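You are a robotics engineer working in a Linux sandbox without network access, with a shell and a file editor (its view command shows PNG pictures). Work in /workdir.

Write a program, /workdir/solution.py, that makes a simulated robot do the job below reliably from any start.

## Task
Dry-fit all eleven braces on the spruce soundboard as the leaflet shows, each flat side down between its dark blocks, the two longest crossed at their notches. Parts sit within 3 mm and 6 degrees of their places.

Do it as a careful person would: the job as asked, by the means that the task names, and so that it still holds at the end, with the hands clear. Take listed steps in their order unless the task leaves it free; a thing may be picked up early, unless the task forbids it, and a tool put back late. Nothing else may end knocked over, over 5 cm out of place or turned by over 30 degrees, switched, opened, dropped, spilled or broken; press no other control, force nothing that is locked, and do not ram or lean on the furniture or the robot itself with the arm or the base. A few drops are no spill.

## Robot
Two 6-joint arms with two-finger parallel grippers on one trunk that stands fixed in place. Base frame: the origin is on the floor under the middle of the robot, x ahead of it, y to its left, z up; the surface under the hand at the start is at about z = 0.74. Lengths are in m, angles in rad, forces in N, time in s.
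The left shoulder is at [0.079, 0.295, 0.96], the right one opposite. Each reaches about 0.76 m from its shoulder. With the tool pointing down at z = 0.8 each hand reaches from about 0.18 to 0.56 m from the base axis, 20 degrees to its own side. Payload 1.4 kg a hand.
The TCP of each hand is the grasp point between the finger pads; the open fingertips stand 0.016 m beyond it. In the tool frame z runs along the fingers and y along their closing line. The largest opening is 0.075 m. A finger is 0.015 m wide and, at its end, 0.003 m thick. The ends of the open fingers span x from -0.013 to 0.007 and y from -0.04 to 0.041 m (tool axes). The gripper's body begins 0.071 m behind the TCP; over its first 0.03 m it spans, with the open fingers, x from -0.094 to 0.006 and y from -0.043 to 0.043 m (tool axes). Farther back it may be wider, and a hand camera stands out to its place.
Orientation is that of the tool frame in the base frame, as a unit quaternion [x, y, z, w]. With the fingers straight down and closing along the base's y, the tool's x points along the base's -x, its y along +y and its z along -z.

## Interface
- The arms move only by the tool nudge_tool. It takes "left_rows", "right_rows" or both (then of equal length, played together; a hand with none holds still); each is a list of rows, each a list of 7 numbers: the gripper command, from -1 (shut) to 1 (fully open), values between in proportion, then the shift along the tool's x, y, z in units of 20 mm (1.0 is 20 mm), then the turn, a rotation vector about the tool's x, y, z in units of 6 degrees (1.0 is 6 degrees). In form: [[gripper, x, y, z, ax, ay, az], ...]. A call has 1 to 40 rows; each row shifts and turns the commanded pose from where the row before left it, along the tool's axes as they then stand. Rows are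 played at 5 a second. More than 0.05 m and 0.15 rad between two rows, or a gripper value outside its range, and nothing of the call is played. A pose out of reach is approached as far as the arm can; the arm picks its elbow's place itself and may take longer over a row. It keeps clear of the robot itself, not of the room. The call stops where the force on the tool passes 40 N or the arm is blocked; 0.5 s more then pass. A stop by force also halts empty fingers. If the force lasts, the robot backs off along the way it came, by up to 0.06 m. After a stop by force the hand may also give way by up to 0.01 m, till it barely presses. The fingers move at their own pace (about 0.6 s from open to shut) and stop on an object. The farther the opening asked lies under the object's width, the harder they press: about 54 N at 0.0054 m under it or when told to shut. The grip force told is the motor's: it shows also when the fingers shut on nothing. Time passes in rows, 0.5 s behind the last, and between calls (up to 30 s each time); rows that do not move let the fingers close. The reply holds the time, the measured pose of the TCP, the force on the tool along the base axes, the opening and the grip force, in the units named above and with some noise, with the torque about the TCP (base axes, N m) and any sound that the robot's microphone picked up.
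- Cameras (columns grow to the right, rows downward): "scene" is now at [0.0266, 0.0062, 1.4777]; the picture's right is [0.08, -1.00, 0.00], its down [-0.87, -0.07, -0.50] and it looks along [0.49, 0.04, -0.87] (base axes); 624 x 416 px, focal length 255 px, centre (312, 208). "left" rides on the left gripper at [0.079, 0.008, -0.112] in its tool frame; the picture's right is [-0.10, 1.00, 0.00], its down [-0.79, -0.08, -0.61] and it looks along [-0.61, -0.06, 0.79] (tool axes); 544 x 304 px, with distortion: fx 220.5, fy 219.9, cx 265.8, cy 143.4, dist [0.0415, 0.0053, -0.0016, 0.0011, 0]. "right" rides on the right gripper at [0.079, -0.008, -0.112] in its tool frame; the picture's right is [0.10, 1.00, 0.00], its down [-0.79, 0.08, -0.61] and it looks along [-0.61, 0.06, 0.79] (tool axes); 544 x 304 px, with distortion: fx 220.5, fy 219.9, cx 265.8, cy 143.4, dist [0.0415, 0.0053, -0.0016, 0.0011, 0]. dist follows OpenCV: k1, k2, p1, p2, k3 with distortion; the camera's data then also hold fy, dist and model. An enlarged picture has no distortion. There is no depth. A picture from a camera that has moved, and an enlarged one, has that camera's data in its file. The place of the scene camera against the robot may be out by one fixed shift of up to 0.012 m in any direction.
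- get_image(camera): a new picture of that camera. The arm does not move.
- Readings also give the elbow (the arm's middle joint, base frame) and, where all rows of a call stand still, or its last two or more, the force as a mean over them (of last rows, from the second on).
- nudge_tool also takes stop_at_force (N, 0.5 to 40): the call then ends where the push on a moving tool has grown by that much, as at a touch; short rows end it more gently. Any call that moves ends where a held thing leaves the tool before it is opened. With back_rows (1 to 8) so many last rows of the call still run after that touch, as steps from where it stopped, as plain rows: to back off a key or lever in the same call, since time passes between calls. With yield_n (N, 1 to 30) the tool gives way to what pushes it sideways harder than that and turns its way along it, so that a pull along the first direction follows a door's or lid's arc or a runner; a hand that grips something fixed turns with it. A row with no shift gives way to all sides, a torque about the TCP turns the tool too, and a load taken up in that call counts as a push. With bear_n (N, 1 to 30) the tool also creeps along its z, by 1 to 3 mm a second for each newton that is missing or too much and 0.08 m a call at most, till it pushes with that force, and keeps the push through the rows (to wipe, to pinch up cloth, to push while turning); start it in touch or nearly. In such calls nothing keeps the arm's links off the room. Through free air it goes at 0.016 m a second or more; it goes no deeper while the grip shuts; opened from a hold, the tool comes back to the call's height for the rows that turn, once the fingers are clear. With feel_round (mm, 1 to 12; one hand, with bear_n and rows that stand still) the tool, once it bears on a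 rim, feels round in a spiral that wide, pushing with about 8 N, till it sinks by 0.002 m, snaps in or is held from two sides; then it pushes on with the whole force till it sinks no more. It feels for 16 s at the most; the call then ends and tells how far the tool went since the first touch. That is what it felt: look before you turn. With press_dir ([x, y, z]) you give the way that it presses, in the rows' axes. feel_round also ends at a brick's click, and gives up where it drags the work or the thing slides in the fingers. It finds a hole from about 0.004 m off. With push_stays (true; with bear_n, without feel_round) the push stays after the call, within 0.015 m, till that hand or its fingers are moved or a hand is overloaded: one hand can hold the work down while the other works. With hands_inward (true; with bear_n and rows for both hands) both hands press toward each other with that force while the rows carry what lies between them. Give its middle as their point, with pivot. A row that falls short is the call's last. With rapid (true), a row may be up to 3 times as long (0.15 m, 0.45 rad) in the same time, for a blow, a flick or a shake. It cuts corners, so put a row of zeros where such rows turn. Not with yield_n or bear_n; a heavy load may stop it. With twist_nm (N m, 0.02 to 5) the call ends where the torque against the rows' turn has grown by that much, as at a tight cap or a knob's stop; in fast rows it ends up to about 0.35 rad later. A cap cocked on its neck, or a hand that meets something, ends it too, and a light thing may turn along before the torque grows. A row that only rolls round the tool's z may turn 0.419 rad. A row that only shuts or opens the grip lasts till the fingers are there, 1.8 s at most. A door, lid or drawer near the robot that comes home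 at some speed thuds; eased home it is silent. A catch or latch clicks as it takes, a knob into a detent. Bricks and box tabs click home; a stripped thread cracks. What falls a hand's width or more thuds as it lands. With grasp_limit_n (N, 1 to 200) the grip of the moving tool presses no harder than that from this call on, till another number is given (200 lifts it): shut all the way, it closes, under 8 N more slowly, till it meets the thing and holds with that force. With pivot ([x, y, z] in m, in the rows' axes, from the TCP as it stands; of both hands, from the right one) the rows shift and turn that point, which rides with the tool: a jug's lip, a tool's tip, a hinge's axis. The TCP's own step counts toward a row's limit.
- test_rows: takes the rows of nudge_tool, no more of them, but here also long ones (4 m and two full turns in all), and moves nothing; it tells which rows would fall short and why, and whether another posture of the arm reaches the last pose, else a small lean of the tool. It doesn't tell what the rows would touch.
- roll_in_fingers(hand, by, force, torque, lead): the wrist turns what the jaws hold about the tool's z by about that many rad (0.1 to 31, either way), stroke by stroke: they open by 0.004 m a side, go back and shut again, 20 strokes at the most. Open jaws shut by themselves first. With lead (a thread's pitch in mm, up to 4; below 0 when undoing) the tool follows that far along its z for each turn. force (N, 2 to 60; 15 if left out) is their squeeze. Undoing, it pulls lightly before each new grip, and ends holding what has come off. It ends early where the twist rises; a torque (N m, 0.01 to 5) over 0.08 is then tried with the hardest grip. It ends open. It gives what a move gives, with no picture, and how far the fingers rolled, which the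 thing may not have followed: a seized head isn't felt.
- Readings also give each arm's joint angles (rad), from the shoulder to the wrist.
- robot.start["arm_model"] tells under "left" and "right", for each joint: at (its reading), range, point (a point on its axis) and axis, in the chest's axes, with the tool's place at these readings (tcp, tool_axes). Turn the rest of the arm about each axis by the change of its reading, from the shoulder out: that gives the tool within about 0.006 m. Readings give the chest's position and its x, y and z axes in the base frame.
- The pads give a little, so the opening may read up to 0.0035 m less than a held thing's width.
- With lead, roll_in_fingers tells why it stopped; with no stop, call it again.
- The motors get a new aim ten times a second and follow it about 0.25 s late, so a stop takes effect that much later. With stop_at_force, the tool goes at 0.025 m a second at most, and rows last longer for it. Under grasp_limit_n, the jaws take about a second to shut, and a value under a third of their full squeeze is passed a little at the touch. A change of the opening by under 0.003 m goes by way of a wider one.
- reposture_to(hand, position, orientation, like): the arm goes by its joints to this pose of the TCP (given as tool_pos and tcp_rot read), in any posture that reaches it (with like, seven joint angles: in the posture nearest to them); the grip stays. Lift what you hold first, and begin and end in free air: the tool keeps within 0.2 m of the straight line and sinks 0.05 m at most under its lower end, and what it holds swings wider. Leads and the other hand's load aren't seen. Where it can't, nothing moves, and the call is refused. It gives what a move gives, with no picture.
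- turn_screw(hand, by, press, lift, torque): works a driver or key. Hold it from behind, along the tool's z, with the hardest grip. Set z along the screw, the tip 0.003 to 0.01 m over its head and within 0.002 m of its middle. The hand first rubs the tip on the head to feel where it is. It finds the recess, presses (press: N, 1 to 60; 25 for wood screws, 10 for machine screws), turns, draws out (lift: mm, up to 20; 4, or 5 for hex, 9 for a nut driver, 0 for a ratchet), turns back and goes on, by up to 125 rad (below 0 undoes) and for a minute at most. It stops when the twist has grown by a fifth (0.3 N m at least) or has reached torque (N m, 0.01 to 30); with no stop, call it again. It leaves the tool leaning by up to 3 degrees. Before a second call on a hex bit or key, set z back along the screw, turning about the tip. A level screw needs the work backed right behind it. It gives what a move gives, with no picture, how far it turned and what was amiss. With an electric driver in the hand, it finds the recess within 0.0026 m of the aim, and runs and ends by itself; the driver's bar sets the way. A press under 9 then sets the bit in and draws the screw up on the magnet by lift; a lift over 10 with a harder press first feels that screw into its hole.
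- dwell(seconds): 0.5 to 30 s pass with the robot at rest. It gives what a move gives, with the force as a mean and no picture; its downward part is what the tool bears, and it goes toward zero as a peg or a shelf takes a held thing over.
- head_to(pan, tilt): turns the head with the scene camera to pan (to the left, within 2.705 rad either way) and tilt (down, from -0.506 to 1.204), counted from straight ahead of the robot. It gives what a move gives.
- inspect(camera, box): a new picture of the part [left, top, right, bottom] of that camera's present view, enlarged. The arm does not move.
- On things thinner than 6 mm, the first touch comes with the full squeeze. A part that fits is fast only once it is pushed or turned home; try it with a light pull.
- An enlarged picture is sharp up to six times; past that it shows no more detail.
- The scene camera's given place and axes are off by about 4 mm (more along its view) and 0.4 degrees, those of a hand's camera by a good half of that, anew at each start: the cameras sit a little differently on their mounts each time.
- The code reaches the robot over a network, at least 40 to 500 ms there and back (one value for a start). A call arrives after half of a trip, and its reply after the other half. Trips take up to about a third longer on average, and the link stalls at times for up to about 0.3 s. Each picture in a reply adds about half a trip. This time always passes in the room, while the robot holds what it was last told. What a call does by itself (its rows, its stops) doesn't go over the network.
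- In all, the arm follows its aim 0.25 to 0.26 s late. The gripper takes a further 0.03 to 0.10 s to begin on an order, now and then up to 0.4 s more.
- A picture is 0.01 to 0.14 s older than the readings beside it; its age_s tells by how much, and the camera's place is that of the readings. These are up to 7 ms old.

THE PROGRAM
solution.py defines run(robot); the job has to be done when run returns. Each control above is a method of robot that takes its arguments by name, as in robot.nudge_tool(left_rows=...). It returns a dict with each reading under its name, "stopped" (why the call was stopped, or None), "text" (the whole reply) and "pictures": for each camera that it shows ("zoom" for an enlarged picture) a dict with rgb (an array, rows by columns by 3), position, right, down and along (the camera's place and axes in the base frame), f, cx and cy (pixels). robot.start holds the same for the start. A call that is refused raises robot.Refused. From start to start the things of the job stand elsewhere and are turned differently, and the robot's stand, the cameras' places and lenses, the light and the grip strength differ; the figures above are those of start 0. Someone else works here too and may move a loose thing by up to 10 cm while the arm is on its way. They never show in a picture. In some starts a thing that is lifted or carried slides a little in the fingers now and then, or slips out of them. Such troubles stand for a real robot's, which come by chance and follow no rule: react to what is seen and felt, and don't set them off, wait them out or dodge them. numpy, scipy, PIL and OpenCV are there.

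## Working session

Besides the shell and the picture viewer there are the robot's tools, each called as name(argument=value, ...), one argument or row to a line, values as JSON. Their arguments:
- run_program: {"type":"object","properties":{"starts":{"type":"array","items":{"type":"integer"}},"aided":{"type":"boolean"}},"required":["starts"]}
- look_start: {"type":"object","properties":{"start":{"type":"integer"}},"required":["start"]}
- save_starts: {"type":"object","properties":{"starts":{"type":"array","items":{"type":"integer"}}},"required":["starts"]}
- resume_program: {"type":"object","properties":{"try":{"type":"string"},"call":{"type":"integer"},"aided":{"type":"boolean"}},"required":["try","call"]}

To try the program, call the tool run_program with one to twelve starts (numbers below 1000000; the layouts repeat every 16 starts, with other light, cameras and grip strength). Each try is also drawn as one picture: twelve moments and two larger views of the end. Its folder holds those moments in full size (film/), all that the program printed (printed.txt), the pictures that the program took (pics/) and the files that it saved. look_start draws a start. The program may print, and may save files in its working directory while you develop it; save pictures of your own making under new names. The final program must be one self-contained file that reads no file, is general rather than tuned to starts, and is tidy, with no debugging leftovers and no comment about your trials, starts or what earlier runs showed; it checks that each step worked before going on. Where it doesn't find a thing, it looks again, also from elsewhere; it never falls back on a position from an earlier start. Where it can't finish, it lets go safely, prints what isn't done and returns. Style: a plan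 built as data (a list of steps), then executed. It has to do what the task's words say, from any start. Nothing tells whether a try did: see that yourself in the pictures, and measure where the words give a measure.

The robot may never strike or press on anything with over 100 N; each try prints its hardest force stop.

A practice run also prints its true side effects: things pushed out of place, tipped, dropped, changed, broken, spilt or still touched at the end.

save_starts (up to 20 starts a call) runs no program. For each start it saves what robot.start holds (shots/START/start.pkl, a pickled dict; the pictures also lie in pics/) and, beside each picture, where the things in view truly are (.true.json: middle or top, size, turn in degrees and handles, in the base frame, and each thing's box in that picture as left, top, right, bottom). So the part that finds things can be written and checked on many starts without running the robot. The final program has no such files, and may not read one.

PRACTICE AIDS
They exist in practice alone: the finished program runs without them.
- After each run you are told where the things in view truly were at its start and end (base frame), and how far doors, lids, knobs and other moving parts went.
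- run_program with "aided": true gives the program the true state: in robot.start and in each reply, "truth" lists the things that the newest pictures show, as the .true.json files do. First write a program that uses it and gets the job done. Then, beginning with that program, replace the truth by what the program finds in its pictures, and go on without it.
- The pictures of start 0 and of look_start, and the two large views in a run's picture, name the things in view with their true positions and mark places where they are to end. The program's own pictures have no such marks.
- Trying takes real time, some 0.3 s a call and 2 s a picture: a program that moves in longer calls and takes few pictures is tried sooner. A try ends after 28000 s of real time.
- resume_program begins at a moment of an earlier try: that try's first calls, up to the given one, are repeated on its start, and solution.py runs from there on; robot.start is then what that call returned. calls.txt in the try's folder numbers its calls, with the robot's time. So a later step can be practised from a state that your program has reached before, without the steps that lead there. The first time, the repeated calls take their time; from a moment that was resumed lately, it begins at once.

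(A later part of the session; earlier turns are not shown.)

```bash
cd /workdir && ls -la . src dev runs && wc -l src/*.py dev/x1.py
```

```text
.:
total 100
drwxr-xr-x  8 agent agent  4096 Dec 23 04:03 .
drwxr-xr-x 22 root  root   4096 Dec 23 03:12 ..
drwxr-xr-x  2 agent agent  4096 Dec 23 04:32 dev
drwxr-xr-x  2 agent agent  4096 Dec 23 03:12 pics
drwxr-xr-x 31 agent agent  4096 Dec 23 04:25 runs
drwxr-xr-x 18 agent agent  4096 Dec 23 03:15 shots
-rw-r--r--  1 agent agent 62155 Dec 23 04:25 solution.py
drwxr-xr-x  2 agent agent  4096 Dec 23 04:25 src
drwxr-xr-x  3 agent agent  4096 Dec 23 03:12 start0

dev:
total 18988
drwxr-xr-x 2 agent agent    4096 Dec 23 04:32 .
drwxr-xr-x 8 agent agent    4096 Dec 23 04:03 ..
-rw-r--r-- 1 agent agent 2676398 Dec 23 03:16 all.png
-rw-r--r-- 1 agent agent     585 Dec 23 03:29 an2.py
-rw-r--r-- 1 agent agent    1933 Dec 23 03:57 ba.py
-rw-r--r-- 1 agent agent 9600128 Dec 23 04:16 board.npy
-rw-r--r-- 1 agent agent    5159 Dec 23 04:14 boardfit.py
-rw-r--r-- 1 agent agent    1587 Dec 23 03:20 exp1.py
-rw-r--r-- 1 agent agent     978 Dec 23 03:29 exp2.py
-rw-r--r-- 1 agent agent    2352 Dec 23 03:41 exp3.py
-rw-r--r-- 1 agent agent    2944 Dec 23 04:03 exp4.py
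-rw-r--r-- 1 agent agent    1636 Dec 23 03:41 exp_base.py
-rw-r--r-- 1 agent agent    1927 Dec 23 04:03 fing.py
-rw-r--r-- 1 agent agent     697 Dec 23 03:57 geom.pkl
-rw-r--r-- 1 agent agent    1871 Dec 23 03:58 kin.py
-rw-r--r-- 1 agent agent    1377 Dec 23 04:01 kin2.py
-rw-r--r-- 1 agent agent    1849 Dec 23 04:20 lib.py
-rw-r--r-- 1 agent agent 2395486 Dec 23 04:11 m12.png
-rw-r--r-- 1 agent agent 2021136 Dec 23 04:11 m3.png
-rw-r--r-- 1 agent agent     425 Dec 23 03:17 mont.py
-rw-r--r-- 1 agent agent    9749 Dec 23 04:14 old_fit.py
-rw-r--r-- 1 agent agent     168 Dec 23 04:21 par.sh
-rw-r--r-- 1 agent agent    1066 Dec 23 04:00 plot.py
-rw-r--r-- 1 agent agent 2592427 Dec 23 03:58 pnp.pkl
-rw-r--r-- 1 agent agent     507 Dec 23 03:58 pnp.py
-rw-r--r-- 1 agent agent    5029 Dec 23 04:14 prof.py
-rw-r--r-- 1 agent agent     834 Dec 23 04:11 side.py
-rw-r--r-- 1 agent agent     407 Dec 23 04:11 side2.py
-rw-r--r-- 1 agent agent     868 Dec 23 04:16 t1.py
-rw-r--r-- 1 agent agent    1715 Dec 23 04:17 t2.py
-rw-r--r-- 1 agent agent    1044 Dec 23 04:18 t3.py
-rw-r--r-- 1 agent agent     778 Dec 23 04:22 t4.py
-rw-r--r-- 1 agent agent    1390 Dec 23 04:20 t5.py
-rw-r--r-- 1 agent agent     678 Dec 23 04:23 t6.py
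-rw-r--r-- 1 agent agent     935 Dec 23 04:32 t7.py
-rw-r--r-- 1 agent agent     477 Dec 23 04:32 t8.py
-rw-r--r-- 1 agent agent     472 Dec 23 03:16 tab.py
-rw-r--r-- 1 agent agent    3255 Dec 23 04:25 x1.py

runs:
total 124
drwxr-xr-x 31 agent agent 4096 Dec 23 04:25 .
drwxr-xr-x  8 agent agent 4096 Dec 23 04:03 ..
drwxr-xr-x  2 agent agent 4096 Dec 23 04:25 002_start1
drwxr-xr-x  3 agent agent 4096 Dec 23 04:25 003_start3
drwxr-xr-x  3 agent agent 4096 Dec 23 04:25 004_start3
drwxr-xr-x  3 agent agent 4096 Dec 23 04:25 005_start0
drwxr-xr-x  3 agent agent 4096 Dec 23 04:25 005_start12
drwxr-xr-x  3 agent agent 4096 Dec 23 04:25 005_start4
drwxr-xr-x  3 agent agent 4096 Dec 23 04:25 005_start6
drwxr-xr-x  3 agent agent 4096 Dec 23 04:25 006_start3
drwxr-xr-x  3 agent agent 4096 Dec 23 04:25 006_start4
drwxr-xr-x  3 agent agent 4096 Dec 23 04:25 007_start4
drwxr-xr-x  3 agent agent 4096 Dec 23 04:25 008_start0
drwxr-xr-x  3 agent agent 4096 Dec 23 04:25 008_start1
drwxr-xr-x  3 agent agent 4096 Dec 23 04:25 008_start2
drwxr-xr-x  3 agent agent 4096 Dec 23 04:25 008_start3
drwxr-xr-x  3 agent agent 4096 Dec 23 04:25 008_start4
drwxr-xr-x  3 agent agent 4096 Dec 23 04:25 008_start5
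drwxr-xr-x  3 agent agent 4096 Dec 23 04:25 008_start6
drwxr-xr-x  3 agent agent 4096 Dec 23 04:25 008_start7
drwxr-xr-x  3 agent agent 4096 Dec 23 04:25 009_start10
drwxr-xr-x  3 agent agent 4096 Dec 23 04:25 009_start11
drwxr-xr-x  3 agent agent 4096 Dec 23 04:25 009_start12
drwxr-xr-x  3 agent agent 4096 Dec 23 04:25 009_start13
drwxr-xr-x  3 agent agent 4096 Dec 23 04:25 009_start14
drwxr-xr-x  3 agent agent 4096 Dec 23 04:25 009_start15
drwxr-xr-x  3 agent agent 4096 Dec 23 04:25 009_start8
drwxr-xr-x  3 agent agent 4096 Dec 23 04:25 009_start9
drwxr-xr-x  4 agent agent 4096 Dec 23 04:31 010_start0
drwxr-xr-x  4 agent agent 4096 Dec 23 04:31 010_start3
drwxr-xr-x  4 agent agent 4096 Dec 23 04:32 010_start9

src:
total 76
drwxr-xr-x 2 agent agent  4096 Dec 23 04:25 .
drwxr-xr-x 8 agent agent  4096 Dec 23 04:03 ..
-rw-r--r-- 1 agent agent  7226 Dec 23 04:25 a_kin.py
-rw-r--r-- 1 agent agent 11315 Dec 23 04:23 b_fit.py
-rw-r--r-- 1 agent agent  9080 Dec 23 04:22 c_shapes.py
-rw-r--r-- 1 agent agent 16770 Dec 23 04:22 d_survey.py
-rw-r--r-- 1 agent agent 14509 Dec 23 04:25 e_arm.py
  196 src/a_kin.py
  244 src/b_fit.py
  186 src/c_shapes.py
  319 src/d_survey.py
  288 src/e_arm.py
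   43 dev/x1.py
 1276 total
```

```bash
cd /workdir && cat src/a_kin.py src/b_fit.py
```

```text
import math

import cv2
import numpy as np
from scipy import ndimage
from scipy.spatial.transform import Rotation

# ---------------------------------------------------------------- poses

EX, EY, EZ = np.eye(3)
DEG = math.pi / 180
HANDS = ("left", "right")
SIDE = {"left": 1.0, "right": -1.0}
OTHER = {"left": "right", "right": "left"}


def rot(vector):
    """Rotation matrix of a rotation vector."""
    return cv2.Rodrigues(np.asarray(vector, float))[0]


def rotvec(matrix):
    return Rotation.from_matrix(matrix).as_rotvec()


def pose(rotation=None, position=(0, 0, 0)):
    T = np.eye(4)
    if rotation is not None:
        T[:3, :3] = rotation
    T[:3, 3] = position
    return T


def inv(T):
    return pose(T[:3, :3].T, -T[:3, :3].T @ T[:3, 3])


def apply(T, points):
    return np.asarray(points) @ T[:3, :3].T + T[:3, 3]


def apply_each(poses, points):
    return points @ poses[:, :3, :3].transpose(0, 2, 1) + poses[:, None, :3, 3]


def step(x):
    """Pose of six numbers: a shift and a rotation vector."""
    return pose(rot(x[3:6]), x[:3])


def offset(A, B):
    """The six numbers that lead from A to B, in A's axes."""
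    D = inv(A) @ B
    return np.r_[D[:3, 3], rotvec(D[:3, :3])]


def shifted(T, by):
    return pose(T[:3, :3], T[:3, 3] + by)


def between(A, B, part):
    turn = rot(part * rotvec(A[:3, :3].T @ B[:3, :3]))
    return pose(A[:3, :3] @ turn, A[:3, 3] + part * (B[:3, 3] - A[:3, 3]))


def orthonormal(matrix):
    u, _, vt = np.linalg.svd(matrix)
    return u @ vt


def unit(v):
    return v / np.maximum(np.linalg.norm(v, axis=-1, keepdims=True), 1e-12)


def wrap(angle):
    return (angle + math.pi) % (2 * math.pi) - math.pi


def yaw_of(T):
    return math.atan2(T[1, 0], T[0, 0])


def tool_turn(heading, pitch=0.0, roll=0.0):
    """Fingers down, the camera looking toward heading; pitch swings the tips that way."""
    return rot(heading * EZ) @ rot(roll * EX) @ rot(-pitch * EY) @ np.diag([-1.0, 1.0, -1.0])


# ---------------------------------------------------------------- kinematics

SHOULDER_AT = np.array([0.06, 0.30, 0.96])
SHOULDER_OUT, UPPER_ARM, FOREARM, WRIST_DROP = 0.02, 0.264, (0.245, 0.06), 0.074
WRIST_IN_TOOL = np.array([-0.044, 0.0, -0.1663])
JOINT_LOW = np.array([-2.58, -1.535, 0.035, -1.535, -1.535, -2.059])
JOINT_HIGH = np.array([2.58, 2.059, 3.054, 1.535, 1.535, 2.059])
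FULL_STRETCH = UPPER_ARM + math.hypot(*FOREARM)


def arm_frames(hand, q):
    """Tool pose, and a point on and the direction of each joint's axis."""
    R, p = np.eye(3), SHOULDER_AT * [1, SIDE[hand], 1]
    links = ((EZ, (SHOULDER_OUT, 0, 0)), (EY, (0, 0, UPPER_ARM)), (EY, (FOREARM[0], 0, FOREARM[1])),
             (EY, (0, 0, -WRIST_DROP)), (EX, (0, 0, 0)), (EZ, WRIST_IN_TOOL))
    points, axes = [], []
    for (axis, link), angle in zip(links, q - np.array([0, 0, 1, 1, 0, 0]) * math.pi / 2):
        points.append(p)
        axes.append(R @ axis)
        R = R @ rot(axis * angle)
        p = p + R @ link
    return pose(R * [-1, 1, -1], p), np.array(points), np.array(axes)


def forward(hand, q):
    return arm_frames(hand, q)[0]


def inverse(hand, T):
    """Elbow-up joint angles for tool poses (..., 4, 4), and the stretch that the arm has left."""
    R = T[..., :3, :3]
    w = T[..., :3, 3] + R @ WRIST_IN_TOOL - SHOULDER_AT * [1, SIDE[hand], 1]
    swing = np.arctan2(w[..., 1], w[..., 0])
    out = np.stack([np.cos(swing), np.sin(swing), 0 * swing], -1)
    across = np.stack([-np.sin(swing), np.cos(swing), 0 * swing], -1)
    x, y, z = R[..., 0], R[..., 1], R[..., 2]
    lean = np.arcsin(np.clip((z * across).sum(-1), -1, 1))
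    nod = np.arctan2(-(z * out).sum(-1), -z[..., 2])
    spin = np.arctan2(-(x * across).sum(-1), (y * across).sum(-1))
    r = np.hypot(w[..., 0], w[..., 1]) - SHOULDER_OUT + WRIST_DROP * np.sin(nod)
    h = w[..., 2] + WRIST_DROP * np.cos(nod)
    d, fore = np.hypot(r, h), math.hypot(*FOREARM)
    bend = np.arccos(np.clip((d * d - UPPER_ARM ** 2 - fore ** 2) / (2 * UPPER_ARM * fore), -1, 1))
    lift = np.arctan2(r, h) - np.arctan2(fore * np.sin(bend), UPPER_ARM + fore * np.cos(bend))
    elbow = bend + math.atan2(FOREARM[1], FOREARM[0])
    return np.stack([swing, lift, elbow, nod - lift - elbow + math.pi, lean, spin], -1), FULL_STRETCH - d


def joint_room(q):
    return np.minimum(q - JOINT_LOW, JOINT_HIGH - q).min(-1)


def joints_as_read(hand, q):
    s = SIDE[hand]
    return [-s * q[0], q[1], 0.0, q[2], q[3], math.pi / 2 + s * q[4], s * q[5]]



# ---------------------------------------------------------------- the robot's bulk

FINGER = np.array([  # Outline of a pad in the tool's x and z, and the finger's thickness there.
    (0.007, -0.068, 0.024), (0.007, -0.030, 0.012), (0.007, -0.014, 0.006), (0.007, 0.0, 0.004),
    (0.007, 0.0135, 0.003), (0.005, 0.0155, 0.003), (-0.005, 0.0155, 0.003), (-0.007, 0.0135, 0.003),
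    (-0.018, 0.0, 0.004), (-0.029, -0.014, 0.006), (-0.042, -0.030, 0.012), (-0.094, -0.062, 0.024)])


def box(low, high):
    return np.array([[x, y, z] for x in (low[0], high[0]) for y in (low[1], high[1]) for z in (low[2], high[2])])


def finger_solids(gap):
    """Both fingers as convex slices, in the tool's axes."""
    return [np.array([[x, side * (gap / 2 + outer * thick), z] for x, z, thick in FINGER[[i, i + 1, -2 - i, -1 - i]]
                      for outer in (0, 1)]) for i in range(len(FINGER) // 2 - 1) for side in (-1, 1)]


PALM = box((-0.096, -0.047, -0.135), (0.008, 0.047, -0.062))
HAND_CAMERA = apply(pose(rot(-0.66 * EY), (0.09, 0, -0.126)), box((-0.014, -0.022, -0.013), (0.014, 0.022, 0.013)))
CAMERA_STALK = np.vstack([box((0, -0.016, -0.12), (0.008, 0.016, -0.085)), HAND_CAMERA[:4]])
WRIST = box((-0.079, -0.035, -0.2), (-0.009, 0.035, -0.135))
HAND_SOLIDS = [PALM, HAND_CAMERA, CAMERA_STALK, WRIST]


def limb_solids(hand, q):
    """Upper arm, elbow, forearm and the wrist's motors as boxes in the base frame."""
    _, joints, axes = arm_frames(hand, q)
    knee = joints[2] + rot(axes[1] * (q[1] + q[2] - math.pi / 2)) @ EZ * FOREARM[1]
    chain, half, solids = [joints[1], joints[2], knee, joints[3], joints[4], joints[4] + 0.06 * axes[4]], 0.037, []
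    for a, b in zip(chain, chain[1:]):
        along = unit(b - a)
        frame = pose(np.column_stack([along, axes[1], np.cross(along, axes[1])]), a)
        solids.append(apply(frame, box((-half, -half, -half), (np.linalg.norm(b - a) + half, half, half))))
    return solids


def filled(solids, count=3):
    """Points on and in convex solids: along the lines between their corners."""
    points = [np.linspace(a, b, count) for solid in solids for i, a in enumerate(solid) for b in solid[:i]]
    return np.unique(np.round(np.vstack(points), 4), axis=0)


def gravity_torques(T, joints, axes):
    """What the arm's own weight asks of each joint, roughly, in N m."""
    centres = np.array([(joints[1] + joints[2]) / 2, (joints[2] + joints[3]) / 2, joints[4], joints[4],
                        apply(T, (-0.04, 0, -0.09))])
    weights = 9.81 * np.array([1.47, 0.98, 0.47, 0.4, 0.7])
    carried = np.arange(5) >= np.arange(6)[:, None] - 1
    levers = ((centres - joints[:, None]) * (weights * carried)[..., None]).sum(1)
    return (np.cross(levers, -EZ) * axes).sum(1)

# ---------------------------------------------------------------- fitting shapes to pictures

class Body:
    """A pose, against a parent body if there is one. With a spread (in its own axes) a fit may move it."""

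    def __init__(self, local, spread=None, parent=None):
        self.prior, self.local, self.parent = local.copy(), local.copy(), parent
        self.information = None if spread is None else np.diag(1 / np.square(spread))
        self.covariance = None

    @property
    def T(self):
        return self.local if self.parent is None else self.parent.T @ self.local

    def free_links(self):
        above = [] if self.parent is None else self.parent.free_links()
        return above if self.information is None else above + [self]


class View:
    """An undistorted picture, taken by the body camera."""

    def __init__(self, picture, camera):
        self.rgb = np.asarray(picture["rgb"]).astype(np.float32)
        self.f = picture["f"]
        self.centre = np.array([picture["cx"], picture["cy"]]) - 0.5
        self.camera = camera
        self.hidden = np.zeros(self.rgb.shape[:2], np.uint8)

    @property
    def T(self):
        return self.camera.T

    def project(self, points):
        X = apply(inv(self.T), points)
        return self.f * X[..., :2] / np.maximum(X[..., 2:], 1e-3) + self.centre, X[..., 2]

    def rays(self, pixels):
        xy = (np.asarray(pixels, float) - self.centre) / self.f
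        return np.concatenate([xy, np.ones_like(xy[..., :1])], -1) @ self.T[:3, :3].T

    def on_level(self, pixels, z):
        rays, eye = self.rays(pixels), self.T[:3, 3]
        return eye + rays * (z - eye[2]) / rays[..., 2:]

    def inside(self, pixels, margin=0.0):
        size = np.array(self.rgb.shape[1::-1]) - 1
        return ((pixels >= margin) & (pixels <= size - margin)).all(-1)

    def sample(self, pixels, image=None):
        pixels = pixels.astype(np.float32)
        return cv2.remap(self.rgb if image is None else image, pixels[..., 0], pixels[..., 1],
                         cv2.INTER_LINEAR, borderMode=cv2.BORDER_REPLICATE)

    def paint(self, solids, grow=0):
        """Mask of convex solids, each given by its corners."""
        mask = np.zeros(self.rgb.shape[:2], np.uint8)
        to_camera, near = inv(self.T), 0.012
        for corners in solids:
            X = apply(to_camera, corners)
            front, back = X[X[:, 2] >= near], X[X[:, 2] < near]
            if not len(front):
                continue
            if len(back):
                part = (near - front[:, None, 2:]) / (back[None, :, 2:] - front[:, None, 2:])
                front = np.vstack([front, (front[:, None] + part * (back - front[:, None])).reshape(-1, 3)])
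            pixels = self.f * front[:, :2] / front[:, 2:] + self.centre
            cv2.fillConvexPoly(mask, cv2.convexHull(np.round(pixels * 4).astype(np.int32)), 1, shift=2)
        return grown(mask, grow)


def grown(mask, by):
    if by < 1:
        return mask
    return cv2.dilate(mask, cv2.getStructuringElement(cv2.MORPH_ELLIPSE, (2 * int(by) + 1,) * 2))


def lookup(mask, pixels):
    columns = np.clip(np.round(pixels[..., 0]), 0, mask.shape[1] - 1).astype(int)
    rows = np.clip(np.round(pixels[..., 1]), 0, mask.shape[0] - 1).astype(int)
    return mask[rows, columns]


def loft_edges(sections, spacing):
    """Points along the edges of a solid through convex sections: place, direction, both face normals."""
    following = np.roll(sections, -1, 1)
    faces = unit(np.cross(following[1:] - sections[:-1], sections[1:] - following[:-1]))
    cap = np.tile(unit(np.cross(*(sections[0, 1:3] - sections[0, 0]))), (1, sections.shape[1], 1))
    faces = np.concatenate([-cap, faces, cap])
    edges = []

    def add(a, b, one, other):
        length = np.linalg.norm(b - a)
        if length > 0.001 and one @ other < 0.93:
            count = max(round(length / spacing), min(4, round(length / 0.0016)), 1)
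            parts = (np.arange(count) + 0.75) / (count + 0.5)
            edges.extend([a + part * (b - a), (b - a) / length, one, other] for part in parts)

    for i, j in np.ndindex(sections.shape[:2]):
        add(sections[i, j], following[i, j], faces[i, j], faces[i + 1, j])
        if i:
            add(sections[i - 1, j], sections[i, j], faces[i, j], faces[i, j - 1])
    return np.array(edges)


def prism(outline, length):
    """The two sections of an anticlockwise (y, z) outline drawn out along x."""
    return np.array([[[end * length / 2, y, z] for y, z in outline] for end in (-1, 1)])


def moved_edges(T, edges):
    out = edges @ T[:3, :3].T
    out[:, 0] += T[:3, 3]
    return out


class Sighting:
    """The edges of one shape in one view. The shape says what its edges look like."""
    CHOICES = 3

    def __init__(self, view, shape, body, relief=None, hidden=None):
        self.view, self.shape, self.body, self.relief = view, shape, body, relief
        self.hidden = view.hidden if hidden is None else hidden
        self.points = np.zeros((0, 3))
        self.miss = np.zeros(0)
        self.in_frame = 0

    def visible(self):
        """The edge points that should show on the outline: index, pixel and outward normal."""
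        view, T = self.view, self.body.T
        P, D, one, other = moved_edges(T, self.shape.edges).transpose(1, 0, 2)
        to_eye = view.T[:3, 3] - P
        outline = ((one * to_eye).sum(1) > 0) != ((other * to_eye).sum(1) > 0)
        pixels, depth = view.project(P)
        index = np.flatnonzero(outline & (depth > 0.02) & view.inside(pixels, 3))
        pixels = pixels[index]
        across = np.cross(D[index], to_eye[index])
        across *= np.where((across * (one + other)[index]).sum(1) < 0, -1, 1)[:, None]
        normals = unit((across @ view.T[:3, :3])[:, :2])
        own = view.paint([apply(T, solid) for solid in self.shape.solids])
        keep = lookup(own, pixels + 1.8 * normals) + lookup(own, pixels + 3 * normals) == 0
        self.in_frame = keep.sum()
        for along in (-2, 0, 2):
            keep &= lookup(self.hidden, pixels + along * normals) == 0
        if self.relief is not None:
            keep &= ~self.relief.hides(P[index], view.T[:3, 3])
        return index[keep], pixels[keep], normals[keep]

    def search(self, reach):
        """Finds, across each edge point, the likeliest edges within reach (pixels)."""
        self.index, pixels, self.normals = self.visible()
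        self.points = self.shape.edges[self.index, 0]
        if not len(pixels):
            return
        along = np.arange(-math.ceil(reach) - 2, math.ceil(reach) + 2.1, 0.5)
        tangents = self.normals[:, ::-1] * [1, -1]
        lines = pixels[:, None] + along[:, None] * self.normals[:, None]
        colours = sum(self.view.sample(lines + k * tangents[:, None]) for k in self.shape.SMEAR)
        strength = self.shape.edge_strength(colours / len(self.shape.SMEAR))
        before, middle, after = strength[:, :-2], strength[:, 1:-1], strength[:, 2:]
        peaks = np.where((middle >= before) & (middle > after), middle, 0)
        best = np.argsort(-peaks, 1)[:, :self.CHOICES]
        before, middle, after, peaks = (np.take_along_axis(a, best, 1) for a in (before, middle, after, peaks))
        fine = np.clip(0.5 * (before - after) / np.minimum(before - 2 * middle + after, -1e-6), -0.5, 0.5)
        self.found = (pixels * self.normals).sum(1)[:, None] + along[4] + 0.5 * (best + fine)
        self.trust = np.clip(peaks, 0, 1) * np.sqrt(np.maximum(peaks, 0) / np.maximum(peaks[:, :1], 1e-6))

    def equations(self, scale):
        """Misses in pixels, their weights, the points in the world and the misses' gradients there."""
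        X = apply(self.body.T, self.points)
        pixels, depth = self.view.project(X)
        misses = (pixels * self.normals).sum(1)[:, None] - self.found
        weights = self.trust / (1 + (misses / scale) ** 2) ** 2
        rows, best = np.arange(len(X)), weights.argmax(1)
        self.miss = np.where(self.trust[rows, best] > 0.15, misses[rows, best], np.inf)
        slant = -((pixels - self.view.centre) * self.normals).sum(1, keepdims=True)
        gradient = np.hstack([self.view.f * self.normals, slant]) / depth[:, None]
        return misses[rows, best], weights[rows, best], X, gradient @ self.view.T[:3, :3].T

    def hits(self, within=1.0):
        return np.abs(self.miss) < within

    def share(self):
        """The part of the expected outline that was found."""
        return self.hits().sum() / (len(self.miss) + 2)


def fit(sightings, reaches):
    """Moves the free bodies till the shapes' edges lie on the edges in the pictures."""
    bodies = list(dict.fromkeys(b for s in sightings for b in s.body.free_links() + s.view.camera.free_links()))
    place = {b: slice(6 * i, 6 * i + 6) for i, b in enumerate(bodies)}
    size = 6 * len(bodies)
    for reach in reaches:
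        for s in sightings:
            s.search(reach)
        for scale in (0.7 * reach, 0.5 * reach, 0.4 * reach):
            H, g = np.zeros((size, size)), np.zeros(size)
            for b in bodies:
                H[place[b], place[b]] += b.information
                g[place[b]] += b.information @ offset(b.local, b.prior)
            for s in sightings:
                if not len(s.points):
                    s.miss = np.zeros(0)
                    continue
                miss, weight, X, gradient = s.equations(scale)
                J = np.zeros((len(X), size))
                for mover, sign in ((s.body, 1), (s.view.camera, -1)):
                    for b in mover.free_links():
                        local = gradient @ b.T[:3, :3]
                        J[:, place[b]] += sign * np.hstack([local, np.cross(apply(inv(b.T), X), local)])
                weight = weight / max(1.0, scale) ** 2
                H += J.T @ (J * weight[:, None])
                g -= J.T @ (weight * miss)
            change = np.linalg.solve(H, g)
            for b in bodies:
                b.local = b.local @ step(change[place[b]])
    covariance = np.linalg.inv(H)
    for b in bodies:
        b.covariance = covariance[place[b], place[b]]



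def hunt(sightings, mover, spread):
    """Rough search, ahead of a fit, for the pose of mover that lays the shapes on the blobs they make."""
    random, spread = np.random.default_rng(0), np.asarray(spread)
    tries = random.normal(size=(4000, 6))
    tries[0] = 0
    clues = [s.shape.blobs(s.view) * (s.hidden == 0) for s in sightings]
    for stage in range(7):
        turns = Rotation.from_rotvec(tries[:, 3:] * spread[3:]).as_matrix()
        score = -0.002 * np.square(tries).sum(1)
        for s, clue in zip(sightings, clues):
            X = apply(inv(mover.T) @ s.body.T, s.shape.middles) @ turns.transpose(0, 2, 1)
            pixels, _ = s.view.project(apply(mover.T, X + (tries[:, :3] * spread[:3])[:, None]))
            score += (lookup(clue, pixels) * s.view.inside(pixels)).mean(1)
        best = tries[np.argsort(-score)[:25]]
        tries = np.vstack([best, np.repeat(best, 32, 0) + random.normal(size=(800, 6)) * 0.35 * 0.65 ** stage])
    change = step(best[0] * spread)
    mover.local = mover.local @ (change if mover in sightings[0].body.free_links() else inv(change))


def blurred(image, sigma):
    return cv2.GaussianBlur(image.astype(np.float32), (0, 0), sigma)
```

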